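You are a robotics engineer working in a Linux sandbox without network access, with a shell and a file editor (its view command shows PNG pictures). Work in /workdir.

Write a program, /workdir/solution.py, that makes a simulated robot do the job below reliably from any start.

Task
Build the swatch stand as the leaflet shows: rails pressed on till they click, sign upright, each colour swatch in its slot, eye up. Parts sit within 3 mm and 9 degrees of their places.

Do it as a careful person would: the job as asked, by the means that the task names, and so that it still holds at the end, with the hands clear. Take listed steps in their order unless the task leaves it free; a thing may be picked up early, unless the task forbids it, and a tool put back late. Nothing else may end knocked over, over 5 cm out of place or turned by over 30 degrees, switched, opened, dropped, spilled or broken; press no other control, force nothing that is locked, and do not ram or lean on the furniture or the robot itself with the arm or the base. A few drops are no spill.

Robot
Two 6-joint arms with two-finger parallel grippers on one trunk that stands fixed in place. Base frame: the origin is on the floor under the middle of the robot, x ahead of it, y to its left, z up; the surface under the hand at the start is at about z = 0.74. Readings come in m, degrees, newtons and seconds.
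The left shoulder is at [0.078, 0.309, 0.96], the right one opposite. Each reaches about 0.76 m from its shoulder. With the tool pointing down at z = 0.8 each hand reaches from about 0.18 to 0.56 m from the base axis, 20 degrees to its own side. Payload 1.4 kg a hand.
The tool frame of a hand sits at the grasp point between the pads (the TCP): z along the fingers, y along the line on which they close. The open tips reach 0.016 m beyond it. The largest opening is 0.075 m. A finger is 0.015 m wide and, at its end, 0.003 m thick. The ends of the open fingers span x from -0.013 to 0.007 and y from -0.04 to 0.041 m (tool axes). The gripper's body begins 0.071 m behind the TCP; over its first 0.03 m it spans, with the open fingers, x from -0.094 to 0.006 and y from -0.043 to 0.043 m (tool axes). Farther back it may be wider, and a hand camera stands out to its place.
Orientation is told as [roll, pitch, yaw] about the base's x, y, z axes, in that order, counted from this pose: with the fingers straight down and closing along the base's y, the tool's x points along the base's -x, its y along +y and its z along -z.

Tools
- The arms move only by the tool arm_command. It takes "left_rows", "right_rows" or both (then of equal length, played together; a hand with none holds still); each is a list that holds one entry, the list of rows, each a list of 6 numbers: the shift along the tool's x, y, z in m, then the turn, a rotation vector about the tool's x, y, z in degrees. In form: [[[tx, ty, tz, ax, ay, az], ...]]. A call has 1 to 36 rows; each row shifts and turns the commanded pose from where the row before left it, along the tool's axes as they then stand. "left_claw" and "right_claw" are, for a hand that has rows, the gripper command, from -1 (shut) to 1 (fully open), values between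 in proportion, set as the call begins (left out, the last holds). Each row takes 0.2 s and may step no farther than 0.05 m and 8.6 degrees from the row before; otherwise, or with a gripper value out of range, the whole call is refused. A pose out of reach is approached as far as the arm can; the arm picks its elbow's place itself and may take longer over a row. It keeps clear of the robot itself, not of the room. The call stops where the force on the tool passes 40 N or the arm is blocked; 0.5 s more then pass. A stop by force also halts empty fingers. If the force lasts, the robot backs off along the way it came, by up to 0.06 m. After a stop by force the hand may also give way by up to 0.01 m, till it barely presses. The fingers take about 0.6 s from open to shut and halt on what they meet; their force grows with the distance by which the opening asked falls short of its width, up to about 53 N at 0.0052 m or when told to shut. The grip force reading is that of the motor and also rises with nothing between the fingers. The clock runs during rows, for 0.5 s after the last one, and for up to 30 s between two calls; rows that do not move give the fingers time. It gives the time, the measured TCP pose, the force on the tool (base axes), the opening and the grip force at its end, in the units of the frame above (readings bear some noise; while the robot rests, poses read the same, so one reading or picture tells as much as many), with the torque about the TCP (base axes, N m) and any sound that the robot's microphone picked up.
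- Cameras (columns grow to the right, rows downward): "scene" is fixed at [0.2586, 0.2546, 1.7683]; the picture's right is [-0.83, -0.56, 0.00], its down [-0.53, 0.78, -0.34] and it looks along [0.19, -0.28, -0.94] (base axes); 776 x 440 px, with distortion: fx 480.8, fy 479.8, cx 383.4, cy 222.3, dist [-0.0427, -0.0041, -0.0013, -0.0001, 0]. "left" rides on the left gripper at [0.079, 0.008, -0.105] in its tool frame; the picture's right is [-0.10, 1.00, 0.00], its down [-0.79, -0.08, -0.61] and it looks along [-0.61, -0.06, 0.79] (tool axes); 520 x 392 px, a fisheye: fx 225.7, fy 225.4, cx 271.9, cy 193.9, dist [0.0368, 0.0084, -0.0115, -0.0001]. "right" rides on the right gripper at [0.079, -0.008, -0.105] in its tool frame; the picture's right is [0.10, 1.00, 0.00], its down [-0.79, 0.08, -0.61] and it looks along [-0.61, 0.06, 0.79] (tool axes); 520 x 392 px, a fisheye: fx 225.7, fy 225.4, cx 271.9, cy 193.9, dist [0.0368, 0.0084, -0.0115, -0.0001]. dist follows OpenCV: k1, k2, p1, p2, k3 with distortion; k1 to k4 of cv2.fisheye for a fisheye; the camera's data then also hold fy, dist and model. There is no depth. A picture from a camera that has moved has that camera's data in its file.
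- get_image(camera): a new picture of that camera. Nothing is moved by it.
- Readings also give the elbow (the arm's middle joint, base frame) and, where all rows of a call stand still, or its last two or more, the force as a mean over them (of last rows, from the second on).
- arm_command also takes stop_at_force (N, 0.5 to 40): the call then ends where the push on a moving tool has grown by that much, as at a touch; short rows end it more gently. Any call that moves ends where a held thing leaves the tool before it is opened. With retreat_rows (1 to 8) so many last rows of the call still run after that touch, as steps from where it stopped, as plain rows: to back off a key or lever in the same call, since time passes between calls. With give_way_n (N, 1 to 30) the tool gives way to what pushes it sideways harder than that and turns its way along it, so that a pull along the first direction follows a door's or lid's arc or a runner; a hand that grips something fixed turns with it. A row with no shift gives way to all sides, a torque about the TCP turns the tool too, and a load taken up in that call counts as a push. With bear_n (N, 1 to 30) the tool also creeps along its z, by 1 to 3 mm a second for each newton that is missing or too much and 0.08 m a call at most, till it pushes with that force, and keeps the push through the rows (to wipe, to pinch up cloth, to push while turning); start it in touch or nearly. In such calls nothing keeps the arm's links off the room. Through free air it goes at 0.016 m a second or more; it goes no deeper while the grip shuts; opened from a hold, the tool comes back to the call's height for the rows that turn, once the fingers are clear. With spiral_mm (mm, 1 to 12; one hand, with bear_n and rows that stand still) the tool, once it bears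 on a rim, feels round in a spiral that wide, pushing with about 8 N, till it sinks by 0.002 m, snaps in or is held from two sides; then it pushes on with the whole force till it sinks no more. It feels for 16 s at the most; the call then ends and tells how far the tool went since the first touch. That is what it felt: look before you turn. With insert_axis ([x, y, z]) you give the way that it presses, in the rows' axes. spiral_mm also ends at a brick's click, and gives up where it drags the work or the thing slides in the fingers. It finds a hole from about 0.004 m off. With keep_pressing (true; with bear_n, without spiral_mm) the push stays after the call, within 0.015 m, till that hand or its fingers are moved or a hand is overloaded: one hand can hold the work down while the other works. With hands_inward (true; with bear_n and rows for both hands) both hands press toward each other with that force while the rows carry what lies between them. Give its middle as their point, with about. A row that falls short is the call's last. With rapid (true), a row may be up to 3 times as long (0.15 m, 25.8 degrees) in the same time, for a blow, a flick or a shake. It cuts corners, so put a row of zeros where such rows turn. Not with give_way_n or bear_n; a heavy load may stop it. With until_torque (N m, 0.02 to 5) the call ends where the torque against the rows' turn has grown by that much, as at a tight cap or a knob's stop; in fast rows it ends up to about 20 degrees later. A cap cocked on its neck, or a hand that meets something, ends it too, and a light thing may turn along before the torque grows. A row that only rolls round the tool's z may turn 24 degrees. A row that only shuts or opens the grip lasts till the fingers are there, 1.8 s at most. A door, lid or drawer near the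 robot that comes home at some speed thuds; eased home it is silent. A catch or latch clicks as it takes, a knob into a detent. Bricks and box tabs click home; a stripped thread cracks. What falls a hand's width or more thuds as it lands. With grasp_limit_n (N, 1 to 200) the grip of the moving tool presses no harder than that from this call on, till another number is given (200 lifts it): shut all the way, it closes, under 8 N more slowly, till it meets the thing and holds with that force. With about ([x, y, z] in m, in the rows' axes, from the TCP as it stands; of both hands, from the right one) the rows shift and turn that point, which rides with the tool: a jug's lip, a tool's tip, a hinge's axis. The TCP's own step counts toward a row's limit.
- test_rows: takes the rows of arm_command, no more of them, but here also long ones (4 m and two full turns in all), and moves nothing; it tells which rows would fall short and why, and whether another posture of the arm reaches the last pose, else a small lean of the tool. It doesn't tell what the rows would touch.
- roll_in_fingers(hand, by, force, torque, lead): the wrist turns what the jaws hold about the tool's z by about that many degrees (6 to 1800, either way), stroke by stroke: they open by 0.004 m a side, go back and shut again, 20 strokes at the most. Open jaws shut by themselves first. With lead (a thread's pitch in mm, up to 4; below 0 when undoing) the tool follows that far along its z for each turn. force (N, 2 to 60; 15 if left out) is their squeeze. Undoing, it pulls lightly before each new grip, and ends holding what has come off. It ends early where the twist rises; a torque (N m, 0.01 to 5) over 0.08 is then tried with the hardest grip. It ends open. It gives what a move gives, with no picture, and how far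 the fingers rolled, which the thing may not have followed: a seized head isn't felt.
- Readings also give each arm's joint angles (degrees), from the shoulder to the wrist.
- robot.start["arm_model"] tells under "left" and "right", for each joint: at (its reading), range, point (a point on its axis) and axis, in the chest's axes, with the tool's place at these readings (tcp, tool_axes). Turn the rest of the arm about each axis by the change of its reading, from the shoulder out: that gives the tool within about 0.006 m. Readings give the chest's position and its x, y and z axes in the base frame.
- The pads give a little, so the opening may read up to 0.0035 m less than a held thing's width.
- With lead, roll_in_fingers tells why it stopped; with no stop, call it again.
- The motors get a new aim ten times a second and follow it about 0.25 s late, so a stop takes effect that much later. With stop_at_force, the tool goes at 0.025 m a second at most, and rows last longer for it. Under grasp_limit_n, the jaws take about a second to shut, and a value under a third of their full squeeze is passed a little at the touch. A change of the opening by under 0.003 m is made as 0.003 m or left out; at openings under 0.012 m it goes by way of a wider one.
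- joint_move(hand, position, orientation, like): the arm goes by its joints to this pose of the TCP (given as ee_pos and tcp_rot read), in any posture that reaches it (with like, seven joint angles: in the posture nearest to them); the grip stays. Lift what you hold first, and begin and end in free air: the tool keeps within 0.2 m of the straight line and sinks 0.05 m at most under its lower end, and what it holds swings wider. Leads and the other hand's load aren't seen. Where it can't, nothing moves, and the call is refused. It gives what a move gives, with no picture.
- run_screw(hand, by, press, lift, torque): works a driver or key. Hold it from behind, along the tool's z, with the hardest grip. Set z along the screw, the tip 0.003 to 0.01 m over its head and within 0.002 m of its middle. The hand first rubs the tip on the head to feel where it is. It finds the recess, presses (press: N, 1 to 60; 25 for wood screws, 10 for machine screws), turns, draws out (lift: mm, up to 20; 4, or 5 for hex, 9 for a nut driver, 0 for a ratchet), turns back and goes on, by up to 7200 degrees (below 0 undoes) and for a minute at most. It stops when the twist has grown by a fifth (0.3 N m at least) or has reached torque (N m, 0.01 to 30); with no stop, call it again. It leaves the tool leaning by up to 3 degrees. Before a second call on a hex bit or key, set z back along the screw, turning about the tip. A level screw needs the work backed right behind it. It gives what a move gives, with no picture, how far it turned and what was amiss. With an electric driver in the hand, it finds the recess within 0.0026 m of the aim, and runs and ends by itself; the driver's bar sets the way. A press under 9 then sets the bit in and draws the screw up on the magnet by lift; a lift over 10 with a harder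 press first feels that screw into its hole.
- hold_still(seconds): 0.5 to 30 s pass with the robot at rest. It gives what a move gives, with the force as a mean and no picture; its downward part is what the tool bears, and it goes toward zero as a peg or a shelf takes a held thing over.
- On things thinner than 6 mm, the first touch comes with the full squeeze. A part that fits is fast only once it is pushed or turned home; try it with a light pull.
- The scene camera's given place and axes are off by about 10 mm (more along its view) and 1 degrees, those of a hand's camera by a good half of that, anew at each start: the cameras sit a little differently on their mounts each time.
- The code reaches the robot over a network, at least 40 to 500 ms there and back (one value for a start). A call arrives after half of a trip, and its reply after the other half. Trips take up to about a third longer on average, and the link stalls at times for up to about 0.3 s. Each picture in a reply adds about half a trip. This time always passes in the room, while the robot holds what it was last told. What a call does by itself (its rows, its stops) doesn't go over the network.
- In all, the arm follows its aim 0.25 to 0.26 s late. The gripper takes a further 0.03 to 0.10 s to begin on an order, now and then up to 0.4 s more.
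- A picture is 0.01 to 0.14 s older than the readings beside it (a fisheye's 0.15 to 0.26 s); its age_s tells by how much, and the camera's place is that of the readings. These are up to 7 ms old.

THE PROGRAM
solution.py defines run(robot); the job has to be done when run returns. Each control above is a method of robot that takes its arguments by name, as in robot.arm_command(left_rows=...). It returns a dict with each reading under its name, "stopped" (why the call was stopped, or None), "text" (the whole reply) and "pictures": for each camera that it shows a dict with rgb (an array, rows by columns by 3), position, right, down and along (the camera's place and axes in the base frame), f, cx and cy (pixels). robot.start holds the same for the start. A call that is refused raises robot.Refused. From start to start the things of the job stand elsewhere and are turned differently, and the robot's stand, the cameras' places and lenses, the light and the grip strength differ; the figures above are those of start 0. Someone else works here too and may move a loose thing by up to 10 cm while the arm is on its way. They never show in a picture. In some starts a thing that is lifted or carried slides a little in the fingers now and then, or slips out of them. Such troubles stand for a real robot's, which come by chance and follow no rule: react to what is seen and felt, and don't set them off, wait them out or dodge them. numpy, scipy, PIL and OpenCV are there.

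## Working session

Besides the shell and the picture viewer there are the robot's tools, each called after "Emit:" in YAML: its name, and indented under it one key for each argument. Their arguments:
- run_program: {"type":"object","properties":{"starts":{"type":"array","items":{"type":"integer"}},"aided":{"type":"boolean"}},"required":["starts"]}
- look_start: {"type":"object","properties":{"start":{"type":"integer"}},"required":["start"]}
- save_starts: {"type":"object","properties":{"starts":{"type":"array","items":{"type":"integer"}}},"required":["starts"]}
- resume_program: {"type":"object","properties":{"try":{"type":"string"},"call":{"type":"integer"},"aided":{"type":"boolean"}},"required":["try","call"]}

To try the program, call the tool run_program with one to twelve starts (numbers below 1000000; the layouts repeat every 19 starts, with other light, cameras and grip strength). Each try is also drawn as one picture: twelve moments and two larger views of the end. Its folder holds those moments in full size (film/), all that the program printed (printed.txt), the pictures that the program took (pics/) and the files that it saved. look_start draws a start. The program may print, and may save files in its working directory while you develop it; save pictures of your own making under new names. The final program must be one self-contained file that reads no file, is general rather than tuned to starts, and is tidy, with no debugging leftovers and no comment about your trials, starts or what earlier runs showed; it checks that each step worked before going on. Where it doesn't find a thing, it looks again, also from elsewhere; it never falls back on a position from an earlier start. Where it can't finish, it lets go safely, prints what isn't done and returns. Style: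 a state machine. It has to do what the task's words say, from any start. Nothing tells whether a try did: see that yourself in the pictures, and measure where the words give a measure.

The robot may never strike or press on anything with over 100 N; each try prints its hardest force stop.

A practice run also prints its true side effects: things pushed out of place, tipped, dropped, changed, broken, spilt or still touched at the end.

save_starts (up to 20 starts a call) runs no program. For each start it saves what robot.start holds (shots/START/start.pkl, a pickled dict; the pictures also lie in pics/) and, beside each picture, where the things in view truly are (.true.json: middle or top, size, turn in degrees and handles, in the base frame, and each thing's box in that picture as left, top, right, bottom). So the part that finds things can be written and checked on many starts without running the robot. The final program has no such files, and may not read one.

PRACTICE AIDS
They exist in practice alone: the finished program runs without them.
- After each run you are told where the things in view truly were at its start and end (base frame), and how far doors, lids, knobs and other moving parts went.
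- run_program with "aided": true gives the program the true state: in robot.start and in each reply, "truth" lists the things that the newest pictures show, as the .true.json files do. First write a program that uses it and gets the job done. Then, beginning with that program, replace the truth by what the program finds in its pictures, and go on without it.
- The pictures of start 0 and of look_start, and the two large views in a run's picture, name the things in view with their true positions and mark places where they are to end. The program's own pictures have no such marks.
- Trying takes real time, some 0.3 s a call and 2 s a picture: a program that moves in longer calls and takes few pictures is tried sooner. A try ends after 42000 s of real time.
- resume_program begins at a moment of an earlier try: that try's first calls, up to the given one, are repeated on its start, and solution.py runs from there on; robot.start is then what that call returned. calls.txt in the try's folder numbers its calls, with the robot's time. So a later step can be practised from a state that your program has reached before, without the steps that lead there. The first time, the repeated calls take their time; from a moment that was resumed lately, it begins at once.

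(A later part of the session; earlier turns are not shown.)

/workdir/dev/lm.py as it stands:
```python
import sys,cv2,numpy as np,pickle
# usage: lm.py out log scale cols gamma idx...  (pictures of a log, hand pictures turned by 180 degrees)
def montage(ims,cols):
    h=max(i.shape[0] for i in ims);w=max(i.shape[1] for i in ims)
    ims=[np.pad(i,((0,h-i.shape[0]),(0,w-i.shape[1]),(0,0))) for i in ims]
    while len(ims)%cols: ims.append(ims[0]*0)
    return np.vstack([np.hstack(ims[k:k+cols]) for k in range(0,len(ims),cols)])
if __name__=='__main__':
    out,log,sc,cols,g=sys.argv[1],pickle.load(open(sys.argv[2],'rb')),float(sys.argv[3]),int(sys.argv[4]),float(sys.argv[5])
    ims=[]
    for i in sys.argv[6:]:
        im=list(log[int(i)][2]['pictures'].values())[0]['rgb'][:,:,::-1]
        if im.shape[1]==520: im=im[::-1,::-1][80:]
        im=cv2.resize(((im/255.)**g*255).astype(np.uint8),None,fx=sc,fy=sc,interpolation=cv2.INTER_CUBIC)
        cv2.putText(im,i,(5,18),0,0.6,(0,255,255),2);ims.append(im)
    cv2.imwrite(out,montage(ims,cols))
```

```bash
cd /workdir; ls runs/036_start309 runs/036_start309/pics | head -80; grep -n "" runs/036_start309/say.txt | sed -n 1,200p | cut -c1-260 | sed -n 14,75p; cat dev/pv.py; cat dev/drop.py
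```

```text
runs/036_start309:
calls.pk
calls.txt
ck_0000_calibrate.pk
ck_0010_find_trays.pk
ck_0024_find_parts.pk
ck_0024_find_plinth.pk
ck_0024_read_leaflet.pk
ck_0030_draw_plinth.pk
ck_0030_search.pk
ck_0045_draw_plinth.pk
ck_0045_next_part.pk
ck_0045_pick.pk
ck_0054_carry.pk
ck_0054_next_part.pk
ck_0058_back_off.pk
ck_0060_search.pk
ck_0067_draw_plinth.pk
ck_0067_next_part.pk
ck_0067_read_part.pk
ck_0070_pick.pk
ck_0081_hand_over.pk
ck_0081_next_part.pk
ck_0096_carry.pk
ck_0096_next_part.pk
ck_0103_insert.pk
ck_0108_feel.pk
ck_0108_press.pk
ck_0110_back_off.pk
ck_0113_carry.pk
ck_0113_draw_plinth.pk
ck_0113_next_part.pk
ck_0113_search.pk
ck_0120_insert.pk
ck_0123_feel.pk
ck_0123_press.pk
ck_0125_back_off.pk
ck_0128_carry.pk
ck_0128_draw_plinth.pk
ck_0128_next_part.pk
ck_0128_search.pk
ck_0135_insert.pk
ck_0138_feel.pk
ck_0138_press.pk
ck_0140_back_off.pk
ck_0143_carry.pk
ck_0143_draw_plinth.pk
ck_0143_next_part.pk
ck_0143_search.pk
ck_0150_insert.pk
ck_0153_feel.pk
ck_0153_press.pk
ck_0155_back_off.pk
ck_0158_carry.pk
ck_0158_draw_plinth.pk
ck_0158_next_part.pk
ck_0158_search.pk
ck_0165_insert.pk
ck_0170_feel.pk
ck_0170_press.pk
ck_0172_back_off.pk
ck_0175_carry.pk
ck_0175_draw_plinth.pk
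ck_0175_next_part.pk
ck_0175_search.pk
ck_0182_insert.pk
ck_0186_feel.pk
ck_0186_press.pk
ck_0188_back_off.pk
ck_0191_carry.pk
ck_0191_draw_plinth.pk
ck_0191_next_part.pk
ck_0191_search.pk
ck_0198_insert.pk
ck_0201_feel.pk
ck_0201_press.pk
ck_0203_back_off.pk
ck_0206_carry.pk
ck_0206_draw_plinth.pk
ck_0206_next_part.pk
14:   hunt 12 tray 1.14 [528.2 359.3 740. ] -0.62 up [-0. -0.  1.]
15:  # ['grey ', 'blue ', 'purpl', 'yello', 'teal ', 'orang'] [[97.0, 93.0, 87.0], [43.0, 62.0, 108.0], [72.0, 47.0, 92.0], [153.0, 119.0, 19.0], [34.0, 99.0, 90.0], [147.0, 71.0, 24.0]]
16:   see 12 tray+ 0.75 OK 703 d [ 0.2  0.6 -0.3] [-0.3 -0.2 -0.1]
17:   13 l to [481.7 372.4 890. ] err [ 0.2  1.2 -0.2] [-0.   0.   0.5] F [-3. -0. -0.] op 74.9
18:   see 14 tray+ 0.71 OK 638 d [-4.2  1.4 -1.2] [0.  0.2 0.1]
19:   15 l to [478.2 353.  890. ] err [-0.5 -2.4 -1.1] [-0.5  0.1 -0.6] F [ 0.  1. -1.] op 74.9
20:   see 16 tray+ 0.62 OK 601 d [0.5 1.1 0.1] [-0.1 -0.2 -0. ]
21:  # ['grey ', 'blue ', 'purpl', 'yello', 'teal ', 'orang'] [[98.0, 94.0, 88.0], [44.0, 63.0, 108.0], [82.0, 52.0, 102.0], [150.0, 117.0, 18.0], [34.0, 97.0, 89.0], [156.0, 76.0, 25.0]]
22:   17 l to [330. 340. 930.] err [-0.6  1.6 -0.9] [0.2 0.1 0.2] F [ 0.  0. -0.] op 74.9
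23:   18 r to [ 430. -300.  970.] err [-0.9 -1.1 -0.2] [-0.1  0.2  0. ] F [-2. -0.  0.] op 75.0
24:   hunt 19 tray 1.18 [ 505.2 -251.8  740. ] -0.76 up [-0. -0.  1.]
25:  # ['grey ', 'blue ', 'purpl', 'yello', 'teal ', 'orang', 'red s', 'brown', 'green', 'black', 'white', 'pink '] [[122.0, 41.0, 33.0], [108.0, 72.0, 49.0], [49.0, 94.0, 52.0], [48.0, 43.0, 37.0], [144.0, 130.0, 115.0], [141.0, 66.0, 83.0]]
26:   see 19 tray+ 0.85 OK 677 d [ 0.  -0.1  0. ] [ 0.1 -0.1  0. ]
27:   20 r to [ 459.5 -241.7  889.9] err [2.5 0.6 1.7] [ 0.2 -0.9  0.2] F [-2. -1.  1.] op 75.0
28:   see 21 tray+ 0.79 OK 521 d [-2.8  1.5 -1.4] [ 0.5  0.1 -0. ]
29:   22 r to [ 456.6 -261.8  889.9] err [-2.7 -1.4 -1.1] [-0.1  0.7 -0.5] F [-1. -1. -0.] op 75.0
30:   see 23 tray+ 0.68 OK 399 d [0.3 0.4 0.5] [-0.2 -0.2 -0. ]
31:  # ['grey ', 'blue ', 'purpl', 'yello', 'teal ', 'orang', 'red s', 'brown', 'green', 'black', 'white', 'pink '] [[148.0, 50.0, 41.0], [108.0, 73.0, 50.0], [52.0, 100.0, 55.0], [43.0, 38.0, 33.0], [144.0, 131.0, 115.0], [141.0, 66.0, 83.0]]
32:   24 r to [ 330. -340.  930.] err [ 1.1 -0.8  1.2] [ 0.1 -0.   0.1] F [3. 1. 1.] op 75.0
33:== 24 find_parts t 61.7 cpu 6.18
34:  # sign [np.float64(0.05895775370299816), np.float64(2.0806235286924575)]
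35:   hunt 24 low rail 0.78 [556.  364.1 744.1] -89.37 up [-0.  0.  1.]
36:   hunt 24 low rail 0.4 [546.7 364.3 754.8] -89.2 up [ 1.  0. -0.]
37:   hunt 24 low rail 0.4 [562.6 366.7 754.8] -88.95 up [-1. -0.  0.]
38:   hunt 24 low rail 0.51 [ 535.7 -253.2  744.7] -90.03 up [-0. -0.  1.]
39:   hunt 24 low rail 0.38 [ 528.2 -252.4  755.1] -90.15 up [ 1. -0.  0.]
40:   hunt 24 low rail 0.36 [ 544.4 -252.5  755.1] -90.16 up [-1.  0. -0.]
41:   hunt 24 middle rail 0.45 [555.1 366.9 743.6] -89.04 up [ 0. -0.  1.]
42:   hunt 24 middle rail 0.38 [547.3 365.2 754.6] -89.19 up [1. 0. 0.]
43:   hunt 24 middle rail 0.38 [579.4 365.6 754.6] -89.2 up [-1. -0. -0.]
44:   hunt 24 middle rail 0.86 [ 535.1 -249.3  744. ] -89.94 up [-0.  0.  1.]
45:   hunt 24 middle rail 0.56 [ 524.8 -251.3  754.5] -90.09 up [ 1. -0.  0.]
46:   hunt 24 middle rail 0.53 [ 555.3 -253.3  754.7] -90.16 up [-1.  0. -0.]
47:   hunt 24 high rail 0.7 [615.5 367.7 744.1] -89.02 up [-0.  0.  1.]
48:   hunt 24 high rail 0.47 [601.2 365.8 755.2] -89.08 up [1. 0. 0.]
49:   hunt 24 high rail 0.34 [650.  366.4 755.2] -89.06 up [-1. -0. -0.]
50:   hunt 24 high rail 0.72 [ 536.2 -251.3  743.2] -89.89 up [ 0. -0.  1.]
51:   hunt 24 high rail 0.41 [ 523.8 -252.4  755.4] -89.87 up [1. 0. 0.]
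52:   hunt 24 high rail 0.4 [ 571.  -251.9  755.6] -89.74 up [-1. -0.  0.]
53:  # [(457, 'l', [556.0, 364.0, 744.0]), (65, 'l', [547.0, 364.0, 755.0]), (62, 'l', [563.0, 367.0, 755.0]), (317, 'l', [536.0, -253.0, 745.0]), (46, 'l', [528.0, -252.0, 755.0]), (41, 'l', [544.0, -253.0, 755.0]), (295, 'm', [555.0, 367.0, 744.0]), (58, 'm'
54:   hunt 24 middle rail 0.86 [ 535.3 -250.8  744.1] -90.11 up [-0.  0.  1.]
55:   hunt 24 low rail 0.77 [555.7 366.3 744.1] -89.14 up [-0.  0.  1.]
56:   hunt 24 high rail 0.7 [615.4 367.4 744.1] -89.12 up [-0.  0.  1.]
57:== 24 read_leaflet t 61.7 cpu 66.88
58:== 24 find_plinth t 61.7 cpu 66.88
59:   25 l to [460.  127.2 950. ] err [1.8 0.6 0.8] [-0.1 -0.7  0.1] F [-2.  1. -0.] op 74.9
60:   see 26 tray+ 0.7 OK 93 d [ 0.6 -1.3 -0.6] [-0.2 -0.1 -0.1]
61:   hunt 26 plinth 0.92 [534.1  30.5 739.9] 101.39 up [0. 0. 1.]
62:   27 l to [330. 340. 930.] err [ 1.2 -1.3  1.1] [-0.5  0.1 -0.3] F [2. 0. 1.] op 74.9
63:   28 r to [460.  -12.8 950. ] err [0.4 0.8 0.6] [-0.2 -0.4  0.2] F [-2. -2. -0.] op 75.0
64:   see 29 tray+ 0.57 OK 242 d [-2.1  5.3 -1.1] [ 0.6 -0.1  0.1]
65:   see 29 plinth 0.96 OK 424 d [-18.8   2.2   0.8] [0.1 0.1 0.1]
66:   30 r to [ 330. -340.  930.] err [-1.5  1.8  0.4] [0.5 0.5 0.4] F [ 1. -1. -0.] op 75.0
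67:== 30 search t 113.1 cpu 69.93
68:== 30 draw_plinth t 113.1 cpu 69.93
69:  # room 26.76 -155.92 80.1
70:  # plan plinth left 40 40 [ 2.  78.5 30.7] [-0.3  0.  -0.9] [345.  -5.]
71:   31 l to [448.4   8.2 855.7] err [-0.5 -0.4  1.1] [-0.  -0.3  0.2] F [-2.  1. -0.] op 39.9
72:   see 32 plinth 0.82 OK 403 d [ 1.5 -1.2  1.3] [-0.2 -0.1 -0.3]
73:   33 l to [448.9   7.3 795.7] err [-0.9  0.1 -0.6] [ 0.1  0.2 -0.5] F [ 4. -3. -0.] op 39.9
74:   see 34 plinth 0.8 OK 443 d [ 0.2 -0.2  2.3] [-0.2  0.   0.2]
75:   35 l to [449.4   6.5 795.9] err [ 1.3 -1.   0. ] [-0.2 -0.1  0.3] F [ 1. -1. -0.] op 39.9
"""pv.py run scale cols idx... : logged pictures with fit marks, turned by 180 degrees -> v/a.png ; idx may be n, n:x0,y0,x1,y1 ; -n = no marks"""
import sys,pickle,cv2,numpy as np,glob,os
from lm import montage
def recs(p):
    out=[]
    if os.path.exists(p):
      with open(p,'rb') as f:
        while 1:
            try: out.append(pickle.load(f))
            except EOFError: break
    return out
def folder(r): return sorted(glob.glob(f'/workdir/runs/{r}'))[-1]
def pics(d):
    return {n:{c:{**p,'rgb':p['rgb']} for c,p in r['pictures'].items()} for n,_,_,r in recs(d+'/calls.pk') if 'pictures' in r}
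if __name__=='__main__':
    os.system('rm -f /workdir/v/a.png');sc,cols=float(sys.argv[2]),int(sys.argv[3]);ims=[];crop=(40,20,480,280);d=None;auto=0
    for a in [sys.argv[1]]+sys.argv[4:]:
        if 'start' in a: d=folder(a);P=pics(d);M=recs(d+'/marks.pk');continue
        if a[0]=='c': auto=int(a[1:]);continue
        if ',' in a: auto=0;crop=tuple(map(int,a.split(',')));continue
        n=min(P,key=lambda k:abs(k-abs(int(a))));p=list(P[n].values())[0];im=cv2.imdecode(p['rgb'],1)[:,:,::-1]
        im=cv2.resize(((im/255.)**.85*255).astype(np.uint8),None,fx=sc,fy=sc,interpolation=cv2.INTER_CUBIC);t=str(n)
        for k,tag,q,px,ag in {m[1]:m for m in sorted((m for m in M if m[0]==n),key=lambda m:m[2])}.values():
            if k==n and a[0]!='-':
                t+=f' {tag[:8]} {q:.2f}'
                for u,g in zip(px,ag): cv2.circle(im,tuple(((u+.5)*sc*16-8).astype(int)),int(6+3*sc),(0,255,0) if g>.4 else (0,0,255),-1,cv2.LINE_AA,4)
        if auto:
            c=np.clip([m[3] for m in M if m[0]==n and len(m[3])][-1].mean(0).astype(int),auto,(520-auto,392-auto));crop=(*(c-auto),*(c+auto))
        x0,y0,x1,y1=[int(c*sc) for c in crop];im=np.ascontiguousarray(im[y0:y1,x0:x1][::-1,::-1]);cv2.putText(im,t,(5,16),0,.5,(0,255,255),1);ims.append(im)
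    cv2.imwrite('/workdir/v/a.png',montage(ims,cols))
"""practice of the recovery: lets parts go once each, at a random moment of their carry"""
from devw import *
import devw
KINDS=('rail',);STOP='swatch';ONLY=None
class Drop(Dev):
    def step(s,state):
        s.state=state.__name__
        if s.todo and s.todo[0].kind==STOP and s.state=='next_part': s.todo=[];return s.finish
        if ONLY and s.state=='next_part':
            while s.todo and s.todo[0].kind!='rail' and not any(s.todo[0].name.startswith(o) for o in ONLY): s.todo.pop(0)
        return super().step(state)
    def play(s,arm,commands,opening=None,rest=3,**o):
        if not hasattr(s,'rng'): s.rng=np.random.default_rng(int(os.getcwd().split('start')[-1]));s.fuse={}
        part=arm.held
        if part and part.kind in KINDS and opening is None and s.state in('pick','hand_over','carry') and not s.other(arm).held:
            left=s.fuse.setdefault(part.name,int(s.rng.integers(3,42)))
            s.fuse[part.name]-=len(commands)
            if 0<left<=len(commands):
                super().play(arm,commands[:left],rest=0);say('  # DROP',part.name,s.state,part.T[:3,3])
                super().play(arm,commands[left:left+2],arm.grip_width+4,rest=1);super().play(arm,[],0,rest=3)
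                return super().play(arm,[],rest=1)
        return super().play(arm,commands,opening,rest,**o)
    def locate(s,thing,place,views):
        rb,rp,c=s.robot,s.reply,s.__class__;s.robot=None;s.reply={};s.__class__=Job
        for v in views: v.levels={0:v.levels[0]}
        pickle.dump((s,thing,place,views,getattr(s,'truth',None)),open(f'loc_{N[0]:04d}.pk','wb'));s.robot,s.reply,s.__class__=rb,rp,c
        return super().locate(thing,place,views)
def run(robot): devw.run(robot,Drop)
```

View /workdir/v/a.png

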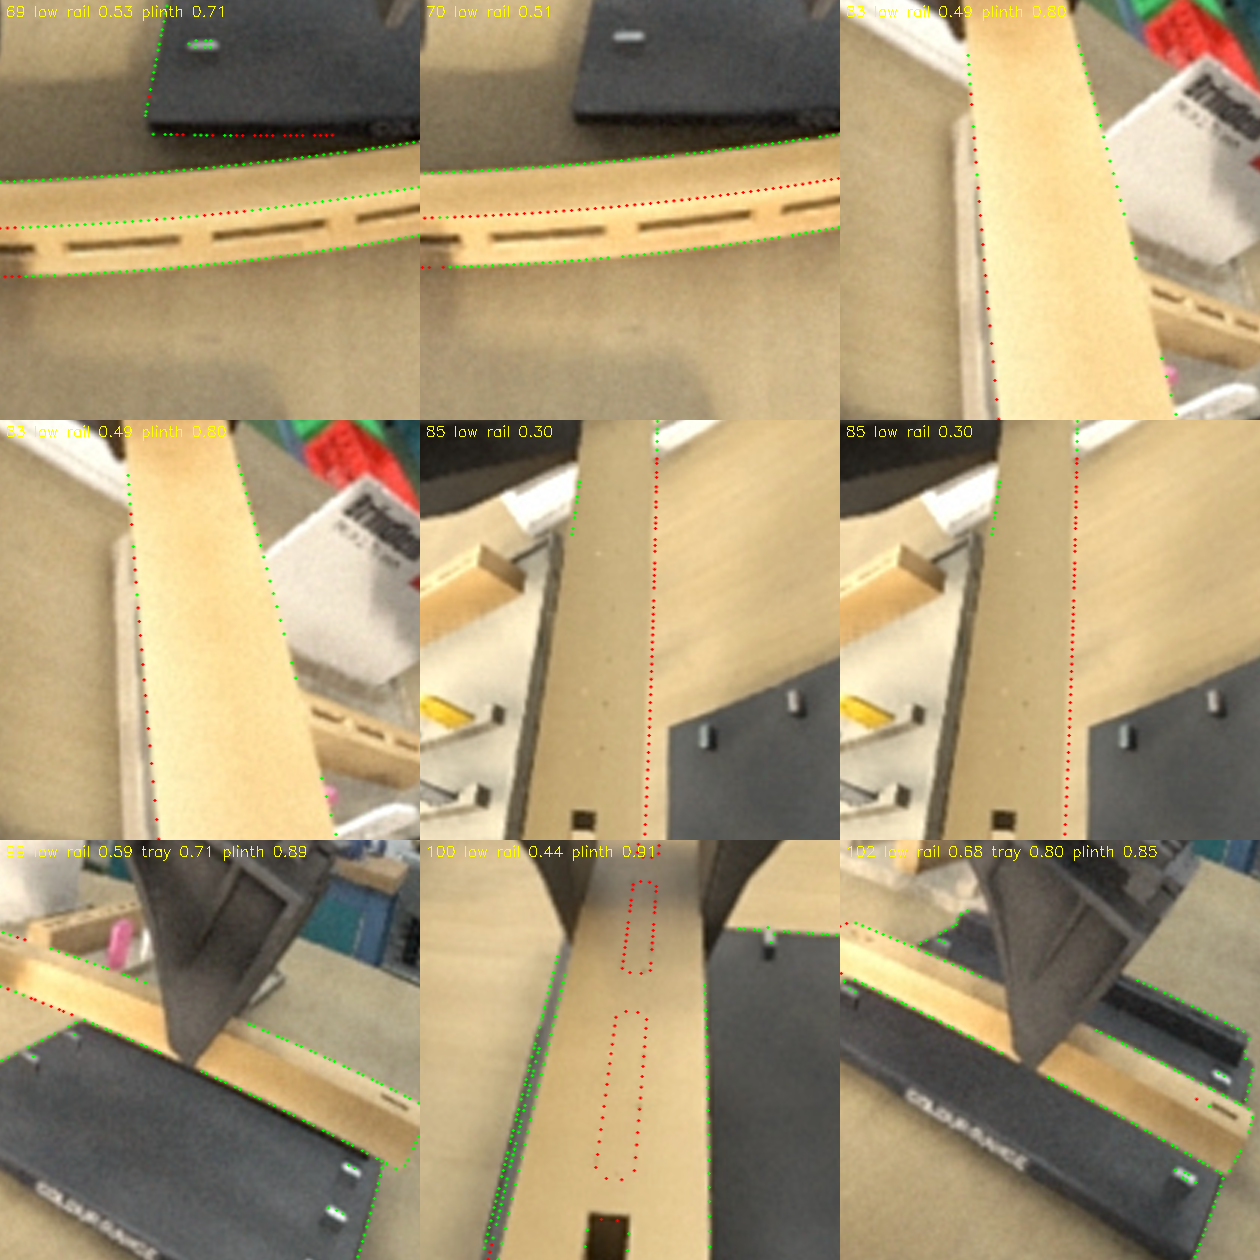

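```bash
cd /workdir; awk '/DROP middle/{f=1} f' runs/036_start308/say.txt | cut -c1-200 | grep -v "tray+\|see .* plinth" | sed -n 1,130p; ls runs/036_start308 | grep -v ck_; ls runs/036_start308/film
```

```text
  # DROP middle rail hand_over [ 525.5 -111.9  850. ]
  # TROUBLE the middle rail slipped out of the fingers
== 142 back_off t 412.3 cpu 88.95
   143 r to [ 531.  -157.4  909.8] err [-1.1  0.3  1.4] [-0.2 -0.1  0.2] F [ 4.  0. -1.] op 0.0
   144 r to [ 330. -340.  930.] err [-1.3 -0.1  1.3] [ 0.  -0.2 -0.2] F [ 1. -0. -0.] op 0.0
== 144 search t 421.1 cpu 89.01
   145 r to [ 443.2 -107.3  896.5] err [-1.  -0.7  0.2] [ 0.2 -0.2 -0.2] F [-2. -1.  0.] op 75.1
   147 r to [ 493.6 -153.7  896.5] err [0.8 0.9 2.7] [ 0.3 -0.2  0.1] F [1. 1. 1.] op 75.1
   149 r to [ 330. -340.  930.] err [-1.  -0.8  0. ] [0.1 0.  0. ] F [ 2. -1.  1.] op 75.1
   150 l to [411.  -68.3 896.5] err [1.2 0.8 1.8] [-0.3 -0.3 -0.1] F [-1. -1.  1.] op 75.1
   hunt 151 middle rail 0.79 [607.2 -46.5 760.1] 54.1 up [ 0.8 -0.6  0.1]
  # located middle rail 0.79 [607.2 -46.5 760.1] 54.1 [ 0.8 -0.6  0.1]
== 151 draw_plinth t 444.6 cpu 99.47
  # room 13.68 0.82 1.27
== 151 next_part t 444.6 cpu 99.86
== 151 read_part t 444.6 cpu 99.86
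== 151 pick t 444.6 cpu 99.87
  # grasp middle rail 62.04 left 42.0 [ 55.    4.6   0.   20.  -28.    1.2]
   152 l to [622.   15.4 817.3] err [-1.4 -0.4 -3. ] [-0.2  0.7  0. ] F [0. 1. 1.] op 42.2
   see 153 middle rail 0.84 OK 197 d [-1.6 -0.4  1. ] [ 0.2  0.5 -0. ]
   154 l to [634.9   1.9 788.9] err [ 1.3 -2.7  3.3] [-0.3 -0.1  0. ] F [-3.  2.  1.] op 42.2
   see 155 middle rail 0.51 OK 200 d [-0.6 -0.4  0.1] [ 0.1  0.1 -0. ]
   see 155 middle rail 0.49 OK 201 d [-0.6 -0.4  0.1] [ 0.1  0.1 -0. ]
   see 155 middle rail 0.52 OK 201 d [-1.  -1.   0.2] [0.1 0.1 0. ]
   156 l to [634.7   1.7 789. ] err [-1.6  0.4 -4.1] [0.  0.3 0. ] F [ 3. -2. -0.] op 42.2
   157 l to [644.3  -7.7 768. ] err [ 1.2 -0.3  4.9] [-0.1 -0.2 -0. ] F [-4.  2.  1.] op 42.2
   see 158 middle rail 0.45 OK 193 d [-0.  -0.   0.2] [0.1 0.  0.1]
   see 158 middle rail 0.42 OK 196 d [-0.5 -0.8  0.2] [0.  0.  0.1]
   see 158 middle rail 0.4 OK 195 d [-1.6 -2.3  0.5] [0.2 0.  0.1]
   159 l to [644.3  -7.8 768.1] err [-1.  -1.1 -1.4] [-0.1  0.2 -0.2] F [-3.  2.  0.] op 42.2
   160 l to [644.3  -7.8 768.1] err [-0.1  0.1  0.5] [ 0.1 -0.   0.2] F [-1. -0. -1.] op 42.2
   161 l play  [644.1  -7.2 768.7] F [-2.4, 1.3, 0.1] op 37.0  
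== 161 pull_free t 485.1 cpu 110.17
  # pull [-12.8  33.7   0. ] 7.1
   162 l to [631.3  26.4 768.7] err [-0.7 -1.5 -1. ] [ 0.1 -0.1 -0.1] F [ 2. -1.  1.] op 37.0
   163 l play  [630.8  25.1 768.3] F [-0.1, -0.2, -0.5] op 46.2  
   164 l to [630.8  25.1 818.3] err [-0.7  0.1 -6.2] [ 0.2  0.5 -0.1] F [ 0. -0. -1.] op 46.2
   see 165 middle rail 0.2 OK 87 d [2.4 2.5 0.5] [ 0.  -0.1  0.6]
   see 165 middle rail 0.19 OK 87 d [2.2 2.1 0.4] [ 0.  -0.1  0.6]
   see 165 middle rail 0.35 OK 300 d [-0.4  2.9 10. ] [ 0.1 -0.7  0.7]
  # track arm 121.2 300
== 165 pick t 498.0 cpu 117.23
  # grasp middle rail 9.38 left 42.0 [55.  11.   0.  20.   0.   2.7]
   166 l to [602.8  49.9 818.6] err [ 1.4  0.1 10.9] [ 0.1 -0.7 -0.4] F [ 3. -2.  0.] op 42.2
   see 167 middle rail 0.29 OK 138 d [ 3.7 11.7 11.2] [-1.1 -1.3 -0.6]
   see 167 middle rail 0.27 OK 137 d [ 3.5 11.5 11.4] [-1.2 -1.3 -0.6]
   see 167 middle rail 0.37 OK 123 d [-13.3 -10.3  15.3] [-0.7  0.4 -1.2]
  # TROUBLE the middle rail has moved
== 167 back_off t 506.7 cpu 122.1
   168 l to [330. 340. 930.] err [3.8 0.7 2.9] [-0.  -1.4  0.6] F [-0. -0. -1.] op 42.2
== 168 search t 515.6 cpu 122.16
== 168 draw_plinth t 515.6 cpu 122.17
  # room 13.66 0.87 1.27
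== 168 next_part t 515.6 cpu 122.59
== 168 read_part t 515.6 cpu 122.59
== 168 pick t 515.6 cpu 122.6
  # grasp middle rail 7.71 left 42.0 [55.  12.6  0.  20.   0.   2. ]
   169 l to [601.1  65.  818. ] err [ 0.4 -0.1  2.2] [ 0. -0.  0.] F [-2.  2.  0.] op 42.2
   see 170 middle rail 0.37 OK 122 d [ -9.  -18.   10.3] [-1.6  0.1 -0.9]
   see 170 middle rail 0.32 OK 123 d [ -9.3 -18.5  10.3] [-1.5 -0.1 -0.7]
   see 170 middle rail 0.4 OK 120 d [-13.  -23.1  11.2] [-1.2  0.4 -0.8]
   171 l to [612.2  49.3 788.6] err [-0.2 -2.6  2.4] [-0.2 -0.2 -0.1] F [-3.  2.  1.] op 42.2
   see 172 middle rail 0.26 OK 141 d [ 2.9 -2.5 -2.6] [ 0.8 -0.8  0.9]
   see 172 middle rail 0.27 OK 141 d [ 2.6 -3.  -2.7] [ 1.2 -0.4  0.9]
   see 172 middle rail 0.28 OK 137 d [-1.5 -9.4 -2.5] [ 1.1 -0.8  1.1]
   173 l to [611.7  48.2 788.6] err [-0.2  1.1 -0.3] [0.  0.1 0.2] F [-1.  2.  0.] op 42.2
   174 l to [621.5  38.9 767.6] err [-2.   0.4 -1.9] [-0.   0.2  0. ] F [-4.  2.  0.] op 42.2
   see 175 middle rail 0.33 OK 134 d [ 4.1  0.  -5.8] [ 1.6 -0.8  1.2]
   see 175 middle rail 0.22 OK 134 d [ 3.2 -1.6 -6.1] [1.3 0.2 0.6]
   see 175 middle rail 0.22 OK 132 d [ 1.4 -5.2 -6.3] [ 0.6 -0.9  0.7]
   176 l to [622.6  38.4 767.7] err [ 0.9  1.  -2.6] [ 0.6 -0.3  0.4] F [-3.  1.  1.] op 42.2
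   177 l to [622.6  38.4 767.7] err [ 3.  -0.5  1.7] [ 0.  -0.4  0.1] F [ 0. -1.  0.] op 42.2
   178 l play  [628.6  37.4 774.5] F [1.8, -0.9, 0.2] op 0.0  
   179 l play  [627.1  38.1 772.3] F [-1.1, 0.4, 0.3] op 41.8  
  # TROUBLE the middle rail is not between the fingers
== 179 back_off t 547.6 cpu 130.31
   180 l to [598.3  41.6 813. ] err [-3.1  0.7 -3.6] [ 0.2  0.2 -0.2] F [-4.  2. -0.] op 41.8
   181 l to [330. 340. 930.] err [-0.2  1.7  0.3] [-0.  -0.5  0.2] F [ 1.  0. -0.] op 41.8
== 181 search t 557.4 cpu 130.39
   182 r to [522.9 -46.2 896.5] err [ 0.8 -0.2 -0.7] [ 0.2  0.  -0.2] F [-1. -1. -0.] op 75.1
   184 r to [ 518.9 -102.4  896.5] err [ 0.4  0.1 -0.7] [ 0.1 -0.   0.2] F [0. 0. 1.] op 75.1
   187 r to [474.3  -8.6 896.5] err [ 0.5 -0.7 -1.3] [-0.3 -0.2 -0.2] F [ 1. -0. -0.] op 75.1
   hunt 188 middle rail 0.78 [603.1 -17.9 758.9] 48.77 up [ 0.8 -0.7  0. ]
  # located middle rail 0.78 [603.1 -17.9 758.9] 48.77 [ 0.8 -0.7  0. ]
== 188 draw_plinth t 580.9 cpu 139.27
  # room 8.69 0.6 1.31
== 188 next_part t 580.9 cpu 139.67
== 188 read_part t 580.9 cpu 139.67
== 188 pick t 580.9 cpu 139.68
  # grasp middle rail 76.82 left 42.0 [ 55.    4.6   0.   20.  -30.    0.2]
   189 r to [ 330. -340.  930.] err [ 0.5 -0.3 -0.6] [0.1 0.  0.2] F [2. 1. 1.] op 75.1
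   190 l to [623.8  40.9 816.3] err [ 1.  -2.6  1.1] [-0.  -0.1  0.1] F [-4.  1. -1.] op 41.8
   see 191 middle rail 0.71 OK 199 d [-0.4 11.2 -6.1] [0.6 0.6 0.3]
   see 191 middle rail 0.7 OK 200 d [-0.4 11.3 -6.1] [0.5 0.6 0.3]
   192 l to [635.6  27.9 786.5] err [-2.8 -0.9 -1.4] [0.3 0.2 0.1] F [-3.  2.  1.] op 41.8
   see 193 middle rail 0.58 OK 210 d [-0.2  1.4 -1.1] [-0.3  0.2 -0. ]
   see 193 middle rail 0.6 OK 211 d [-0.3  1.4 -1.1] [-0.3  0.2 -0. ]
   194 l to [635.3  28.2 786.5] err [ 1.2 -2.4 -0.5] [-0.1 -0.2 -0. ] F [ 0. -0.  1.] op 41.8
   195 l to [644.2  18.2 765.4] err [-0.8  0.9  0.9] [-0.1 -0.1 -0.1] F [-2.  2.  2.] op 41.8
   see 196 middle rail 0.62 OK 204 d [-0.1  0.4 -0.3] [-0.1  0.  -0.1]
   see 196 middle rail 0.63 OK 203 d [-0.3  0.3 -0.3] [-0.1 -0.  -0.1]
   197 l to [644.   18.4 765.4] err [-0.6  0.1 -0.6] [0. 0. 0.] F [-1.  2.  2.] op 41.8
   198 l play  [643.2  18.3 764.7] F [0.3, 1.1, 0.9] op 37.4  
== 198 pull_free t 622.8 cpu 146.66
  # pull [-1.9 28.2  0. ] 13.27
   199 l to [641.3  46.5 764.7] err [ 2.  -2.9 -0.1] [ 0.1 -0.4 -0.2] F [ 3. -3. -1.] op 37.4
   200 l play  [645.1  43.2 766.7] F [-0.4, 0.0, -0.3] op 45.5  
   201 l to [645.1  43.2 816.7] err [-0.7  0.6 -2.2] [ 0.   0.8 -0.2] F [ 0. -1. -2.] op 45.5
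   see 202 middle rail 0.42 OK 71 d [4.2 2.9 2.5] [ 0.1 -0.4  0.2]
   see 202 middle rail 0.41 OK 72 d [4.2 2.8 2.5] [ 0.1 -0.4  0.2]
   see 202 middle rail 0.56 OK 295 d [-2.6 -2.2  9.5] [0.7 0.3 0.1]
  # track arm 139.05 295
== 202 pick t 656.9 cpu 174.99
  # grasp middle rail 13.66 left 42.0 [55.   9.4  0.  20.   0.   2.6]
   203 l to [621.1  67.5 818.7] err [-1.4 -0.2  6.5] [0.5 0.1 0.1] F [ 4. -1. -1.] op 42.5
   see 204 middle rail 0.31 OK 136 d [-2.6  9.5 11.1] [-0.2 -0.1 -0.3]
   see 204 middle rail 0.38 OK 139 d [-0.2 12.5 11.2] [-0.2 -0.6 -0.2]
   see 204 middle rail 0.32 OK 127 d [-14.7  -3.1  13.3] [ 0.3  1.2 -0.8]
   205 l to [630.5  62.9 789.4] err [1.3 0.2 3.1] [-0.  -0.3  0.1] F [-3.  1.  0.] op 42.5
   see 206 middle rail 0.35 OK 138 d [ 1.3 -1.7 -0.3] [ 0.1 -0.2  0.2]
   see 206 middle rail 0.35 OK 138 d [ 1.3 -1.7 -0.4] [ 0.2 -0.1  0.2]
   see 206 middle rail 0.32 OK 138 d [ 1.  -1.9 -0.4] [ 0.1 -0.3  0.2]
   207 l to [631.   61.7 789.4] err [ 0.6 -0.9 -0.1] [-0.2 -0.1 -0.1] F [-3.  1.  0.] op 42.5
   208 l to [640.   51.8 768.2] err [-2.6 -0.7  0.1] [-0.2  0.5 -0.2] F [-0.  1.  0.] op 42.5
   see 209 middle rail 0.36 OK 140 d [-0.1 -3.3 -3.6] [0.5 0.  0.2]
   see 209 middle rail 0.35 OK 139 d [ 0.4 -2.8 -3.8] [0.5 0.3 0.1]
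   see 209 middle rail 0.34 OK 139 d [ 0.2 -3.4 -3.9] [ 0.2 -0.3  0.2]
   210 l to [640.9  49.6 768.2] err [-0.9  0.5 -3.7] [0.1 0.1 0. ] F [-4.  1.  1.] op 42.5
   211 l to [640.9  49.6 768.2] err [ 1.3 -2.   1.8] [ 0.2 -0.3  0.3] F [ 3. -1. -0.] op 42.5
   212 l play  [643.4  46.8 772.8] F [3.7, -1.8, -1.0] op 0.0  
calls.pk
calls.txt
film
film.png
loc_0097.pk
loc_0151.pk
loc_0188.pk
loc_0222.pk
loc_0260.pk
loc_0268.pk
loc_0276.pk
marks.pk
moves.pk
pics
printed.txt
say.txt
solution.py
00_0s.png
01_25s.png
02_62s.png
03_122s.png
04_154s.png
05_200s.png
06_271s.png
07_351s.png
08_438s.png
09_557s.png
10_794s.png
11_979s.png
```

```bash
cd /workdir; awk '/DROP low/{f=1} f' runs/036_start314/say.txt | cut -c1-200 | sed -n 1,50p; cat dev/lc0.py dev/lc1.py
```

```text
  # DROP low rail carry [511.9 205.9 818.7]
  # TROUBLE the low rail slipped out of the fingers
== 72 back_off t 211.6 cpu 64.23
   73 l to [473.7 159.1 884.1] err [-0.1 -0.3  1.1] [ 0.1 -0.1 -0.1] F [ 0.  0. -1.] op 0.0
   74 l to [330. 340. 930.] err [1.2 0.7 1.7] [ 0.5 -0.6  0.1] F [3. 0. 1.] op 0.0
== 74 search t 220.0 cpu 64.29
   75 l to [423.4 199.3 896.5] err [-1.1  0.4 -1.1] [ 0.2  0.5 -0.2] F [-2.  1. -0.] op 74.9
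   see 76 tray+ 0.72 OK 529 d [-0.7  0.1 -1.2] [-0.1  0.1  0.2]
   see 76 tray+ 0.63 OK 287 d [-1.2 -0.2  0.1] [ 0.   0.  -0.1]
   see 76 plinth 0.75 OK 262 d [-0.   1.  -0.5] [ 0.1 -0.   0. ]
   77 l to [429.5 131.  896.5] err [ 1.8  1.4 -1.3] [ 0.  -0.   0.1] F [-1.  1.  0.] op 74.9
   see 78 tray+ 0.81 OK 556 d [-0.1 -0.9 -0.6] [-0.1  0.1 -0. ]
   see 78 tray+ 0.37 FAIL 41 d [0. 0. 0.] [0. 0. 0.]
   see 78 plinth 0.63 OK 161 d [ 0.8  0.2 -0.7] [ 0. -0.  0.]
   80 l to [479.5 238.6 896.5] err [-0.1 -0.1 -1.6] [-0.1  0.1  0.2] F [-2.  0.  0.] op 74.9
   see 81 tray+ 0.38 FAIL 361 d [0. 0. 0.] [0. 0. 0.]
   see 81 tray+ 0.66 OK 205 d [-1.2 -0.4  0.4] [-0.2  0.3  0.1]
   see 81 plinth 0.68 OK 123 d [ 0.5  1.1 -1. ] [-0.  -0.2 -0.2]
  # located low rail 0.0 [485.6 170.3 820. ] -136.5 [0. 0. 1.]
   82 l to [485.1  77.9 896.5] err [-0.2  0.6 -1.9] [ 0.  -0.1 -0.3] F [ 1.  0. -0.] op 74.9
   see 83 tray+ 0.47 OK 49 d [-0.2  0.4  0.1] [0. 0. 0.]
   see 83 tray+ 0.65 OK 309 d [ 0.3 -0.3  1.6] [-0.2  0.  -0. ]
   see 83 plinth 0.95 OK 263 d [-0. -0. -0.] [-0.  0.  0.]
   84 l to [477.    9.8 896.5] err [-1.1 -0.6  1. ] [-0.2  0.1  0.2] F [-3.  2. -1.] op 74.9
   see 85 tray+ 0.84 OK 315 d [-0.2 -0.5 -0.6] [-0.1  0.1 -0. ]
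   see 85 tray+ 0.54 OK 343 d [1.5 0.2 1.7] [-0.1 -0.1  0.1]
   see 85 plinth 0.9 OK 177 d [0.1 0.1 0.1] [-0.  0. -0.]
   87 l to [522.  115.4 896.5] err [0.6 1.2 0.2] [-0.1  0.   0.4] F [-2.  0. -0.] op 74.9
   see 88 tray+ 0.28 FAIL 48 d [0. 0. 0.] [0. 0. 0.]
   see 88 tray+ 0.65 OK 236 d [ 0.1 -0.3  0.8] [-0.1  0.1  0.1]
   see 88 plinth 0.78 OK 161 d [ 0.7  0.9 -0.4] [-0.  -0.1 -0.1]
  # located low rail 0.0 [485.6 170.3 820. ] -136.5 [0. 0. 1.]
   89 l to [471.6 341.2 896.5] err [ 0.  -0.4  1.7] [-0.2 -0.4 -0.4] F [2. 0. 0.] op 74.9
   see 90 tray+ 0.79 OK 961 d [-1.7  2.2 -1.1] [0.3 0.2 0.1]
   see 90 tray+ 0.76 OK 120 d [-0.2 -0.  -0.8] [ 0.1  0.  -0. ]
   see 90 plinth 0.86 OK 49 d [ 0.   0.1 -0.1] [-0. -0. -0.]
   91 l to [502.1 279.8 896.5] err [ 0.1  0.9 -2.2] [ 0.3  0.2 -0.3] F [-1.  1. -0.] op 74.9
   see 92 tray+ 0.79 OK 434 d [-1.3  0.4 -0.3] [0.1 0.2 0. ]
   see 92 tray+ 0.0 FAIL 0 d [0. 0. 0.] [0. 0. 0.]
   see 92 plinth 0.0 FAIL 0 d [0. 0. 0.] [0. 0. 0.]
   94 l to [509.5 398.3 896.5] err [ 0.1 -0.   0.4] [-0.   0.4  0.1] F [-0. -1. -0.] op 74.9
   see 95 tray+ 0.66 OK 502 d [-1.3 -1.2 -1.7] [-0.   0.2 -0.1]
   see 95 tray+ 0.76 OK 18 d [ 0.8  0.1 -3.1] [0.2 0.1 0.1]
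   see 95 plinth 0.76 OK 47 d [-0.3  0.4 -0.5] [ 0.1 -0.1 -0.1]
  # located low rail 0.0 [485.6 170.3 820. ] -136.5 [0. 0. 1.]
   96 l to [288.   91.1 896.5] err [-0.6  0.6 -0.5] [0.5 0.1 0. ] F [ 2. -2.  0.] op 74.9
   see 97 tray+ 0.87 OK 51 d [ 0.5 -1.5 -0.9] [-0.2  0.  -0. ]
   see 97 tray+ 0.69 OK 209 d [ 0.2 -0.4  1.5] [-0.1  0.   0. ]
   see 97 plinth 0.83 OK 354 d [-0.1 -0.3  0.4] [-0.   0.1  0. ]
   98 l to [262.1  27.7 896.5] err [-1.  -0.4  0. ] [-0.2  0.2  0.3] F [-0.  2. -1.] op 74.9
from rp import *
quiet()
def loc(c):
    r,n=c.split(':');return pickle.load(open(glob.glob(f'/workdir/runs/*_start{r}/loc_{int(n):04d}.pk')[-1],'rb'))
if __name__=='__main__':
  ims=[]
  for c in sys.argv[1:]:
    s,thing,place,views,truth=loc(c)
    print(c,thing.name,thing.T[:3,3],[(t['centre'],t['yaw'],t['tilt']) for t in truth if t['name']==thing.name])
    ims+=[draw(v,[],1.5,(70,0,470,240),c) for v in views]
  cv2.imwrite('/workdir/v/a.png',montage(ims,3))
from lc0 import *
import time
cases=sys.argv[1:] or '300:64 300:116 300:139 300:162 300:194 300:208 300:221 300:234 301:81 301:135 301:158 302:84 302:124 302:204 304:68 304:115 305:67 305:112 305:119 305:126 305:134 305:141 306:69 306:152 307:101 307:173 307:197 307:222 307:246 307:265 307:284 307:302 307:362'.split()
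ims=[]
for c in cases:
    s,thing,place,views,truth=loc(c);t0=time.time();ok=s.locate(thing,place,views)
    tr=[(np.array(t['centre'])*1000,t['yaw'],t['tilt']) for t in truth if t['name']==thing.name]
    M=[Marks.on_bodies(v,[thing],s.scene+[thing]) for v in views]
    sc=sum(m.score()*len(m) for m in M)/(sum(map(len,M))+10)
    sil=Silhouette(views,thing,[b for b in s.scene if b is not thing]) if thing.kind not in('plinth','tray') else None
    print(c,thing.name[:6],len(views),ok,'edge %.2f cover %.2f'%(sc,sil.cover(apply(thing.T,sil.points),1) if sil else 0),'at',apply(thing.T,(0,0,thing.height/2)).round(),round(wrap(yaw_of(thing.T),180)),'up',thing.T[:3,2].round(1),'| true',*(tr[0] if tr else []),'| guesses',np.ravel([b*2 for _,b in s.info]).round(1),'%.0fs'%(time.time()-t0),flush=True)
    ims.append(draw(views[0],M[:1] if ok else [],1,(70,0,470,240),c))
cv2.imwrite('/workdir/v/a.png',montage(ims,5))
```

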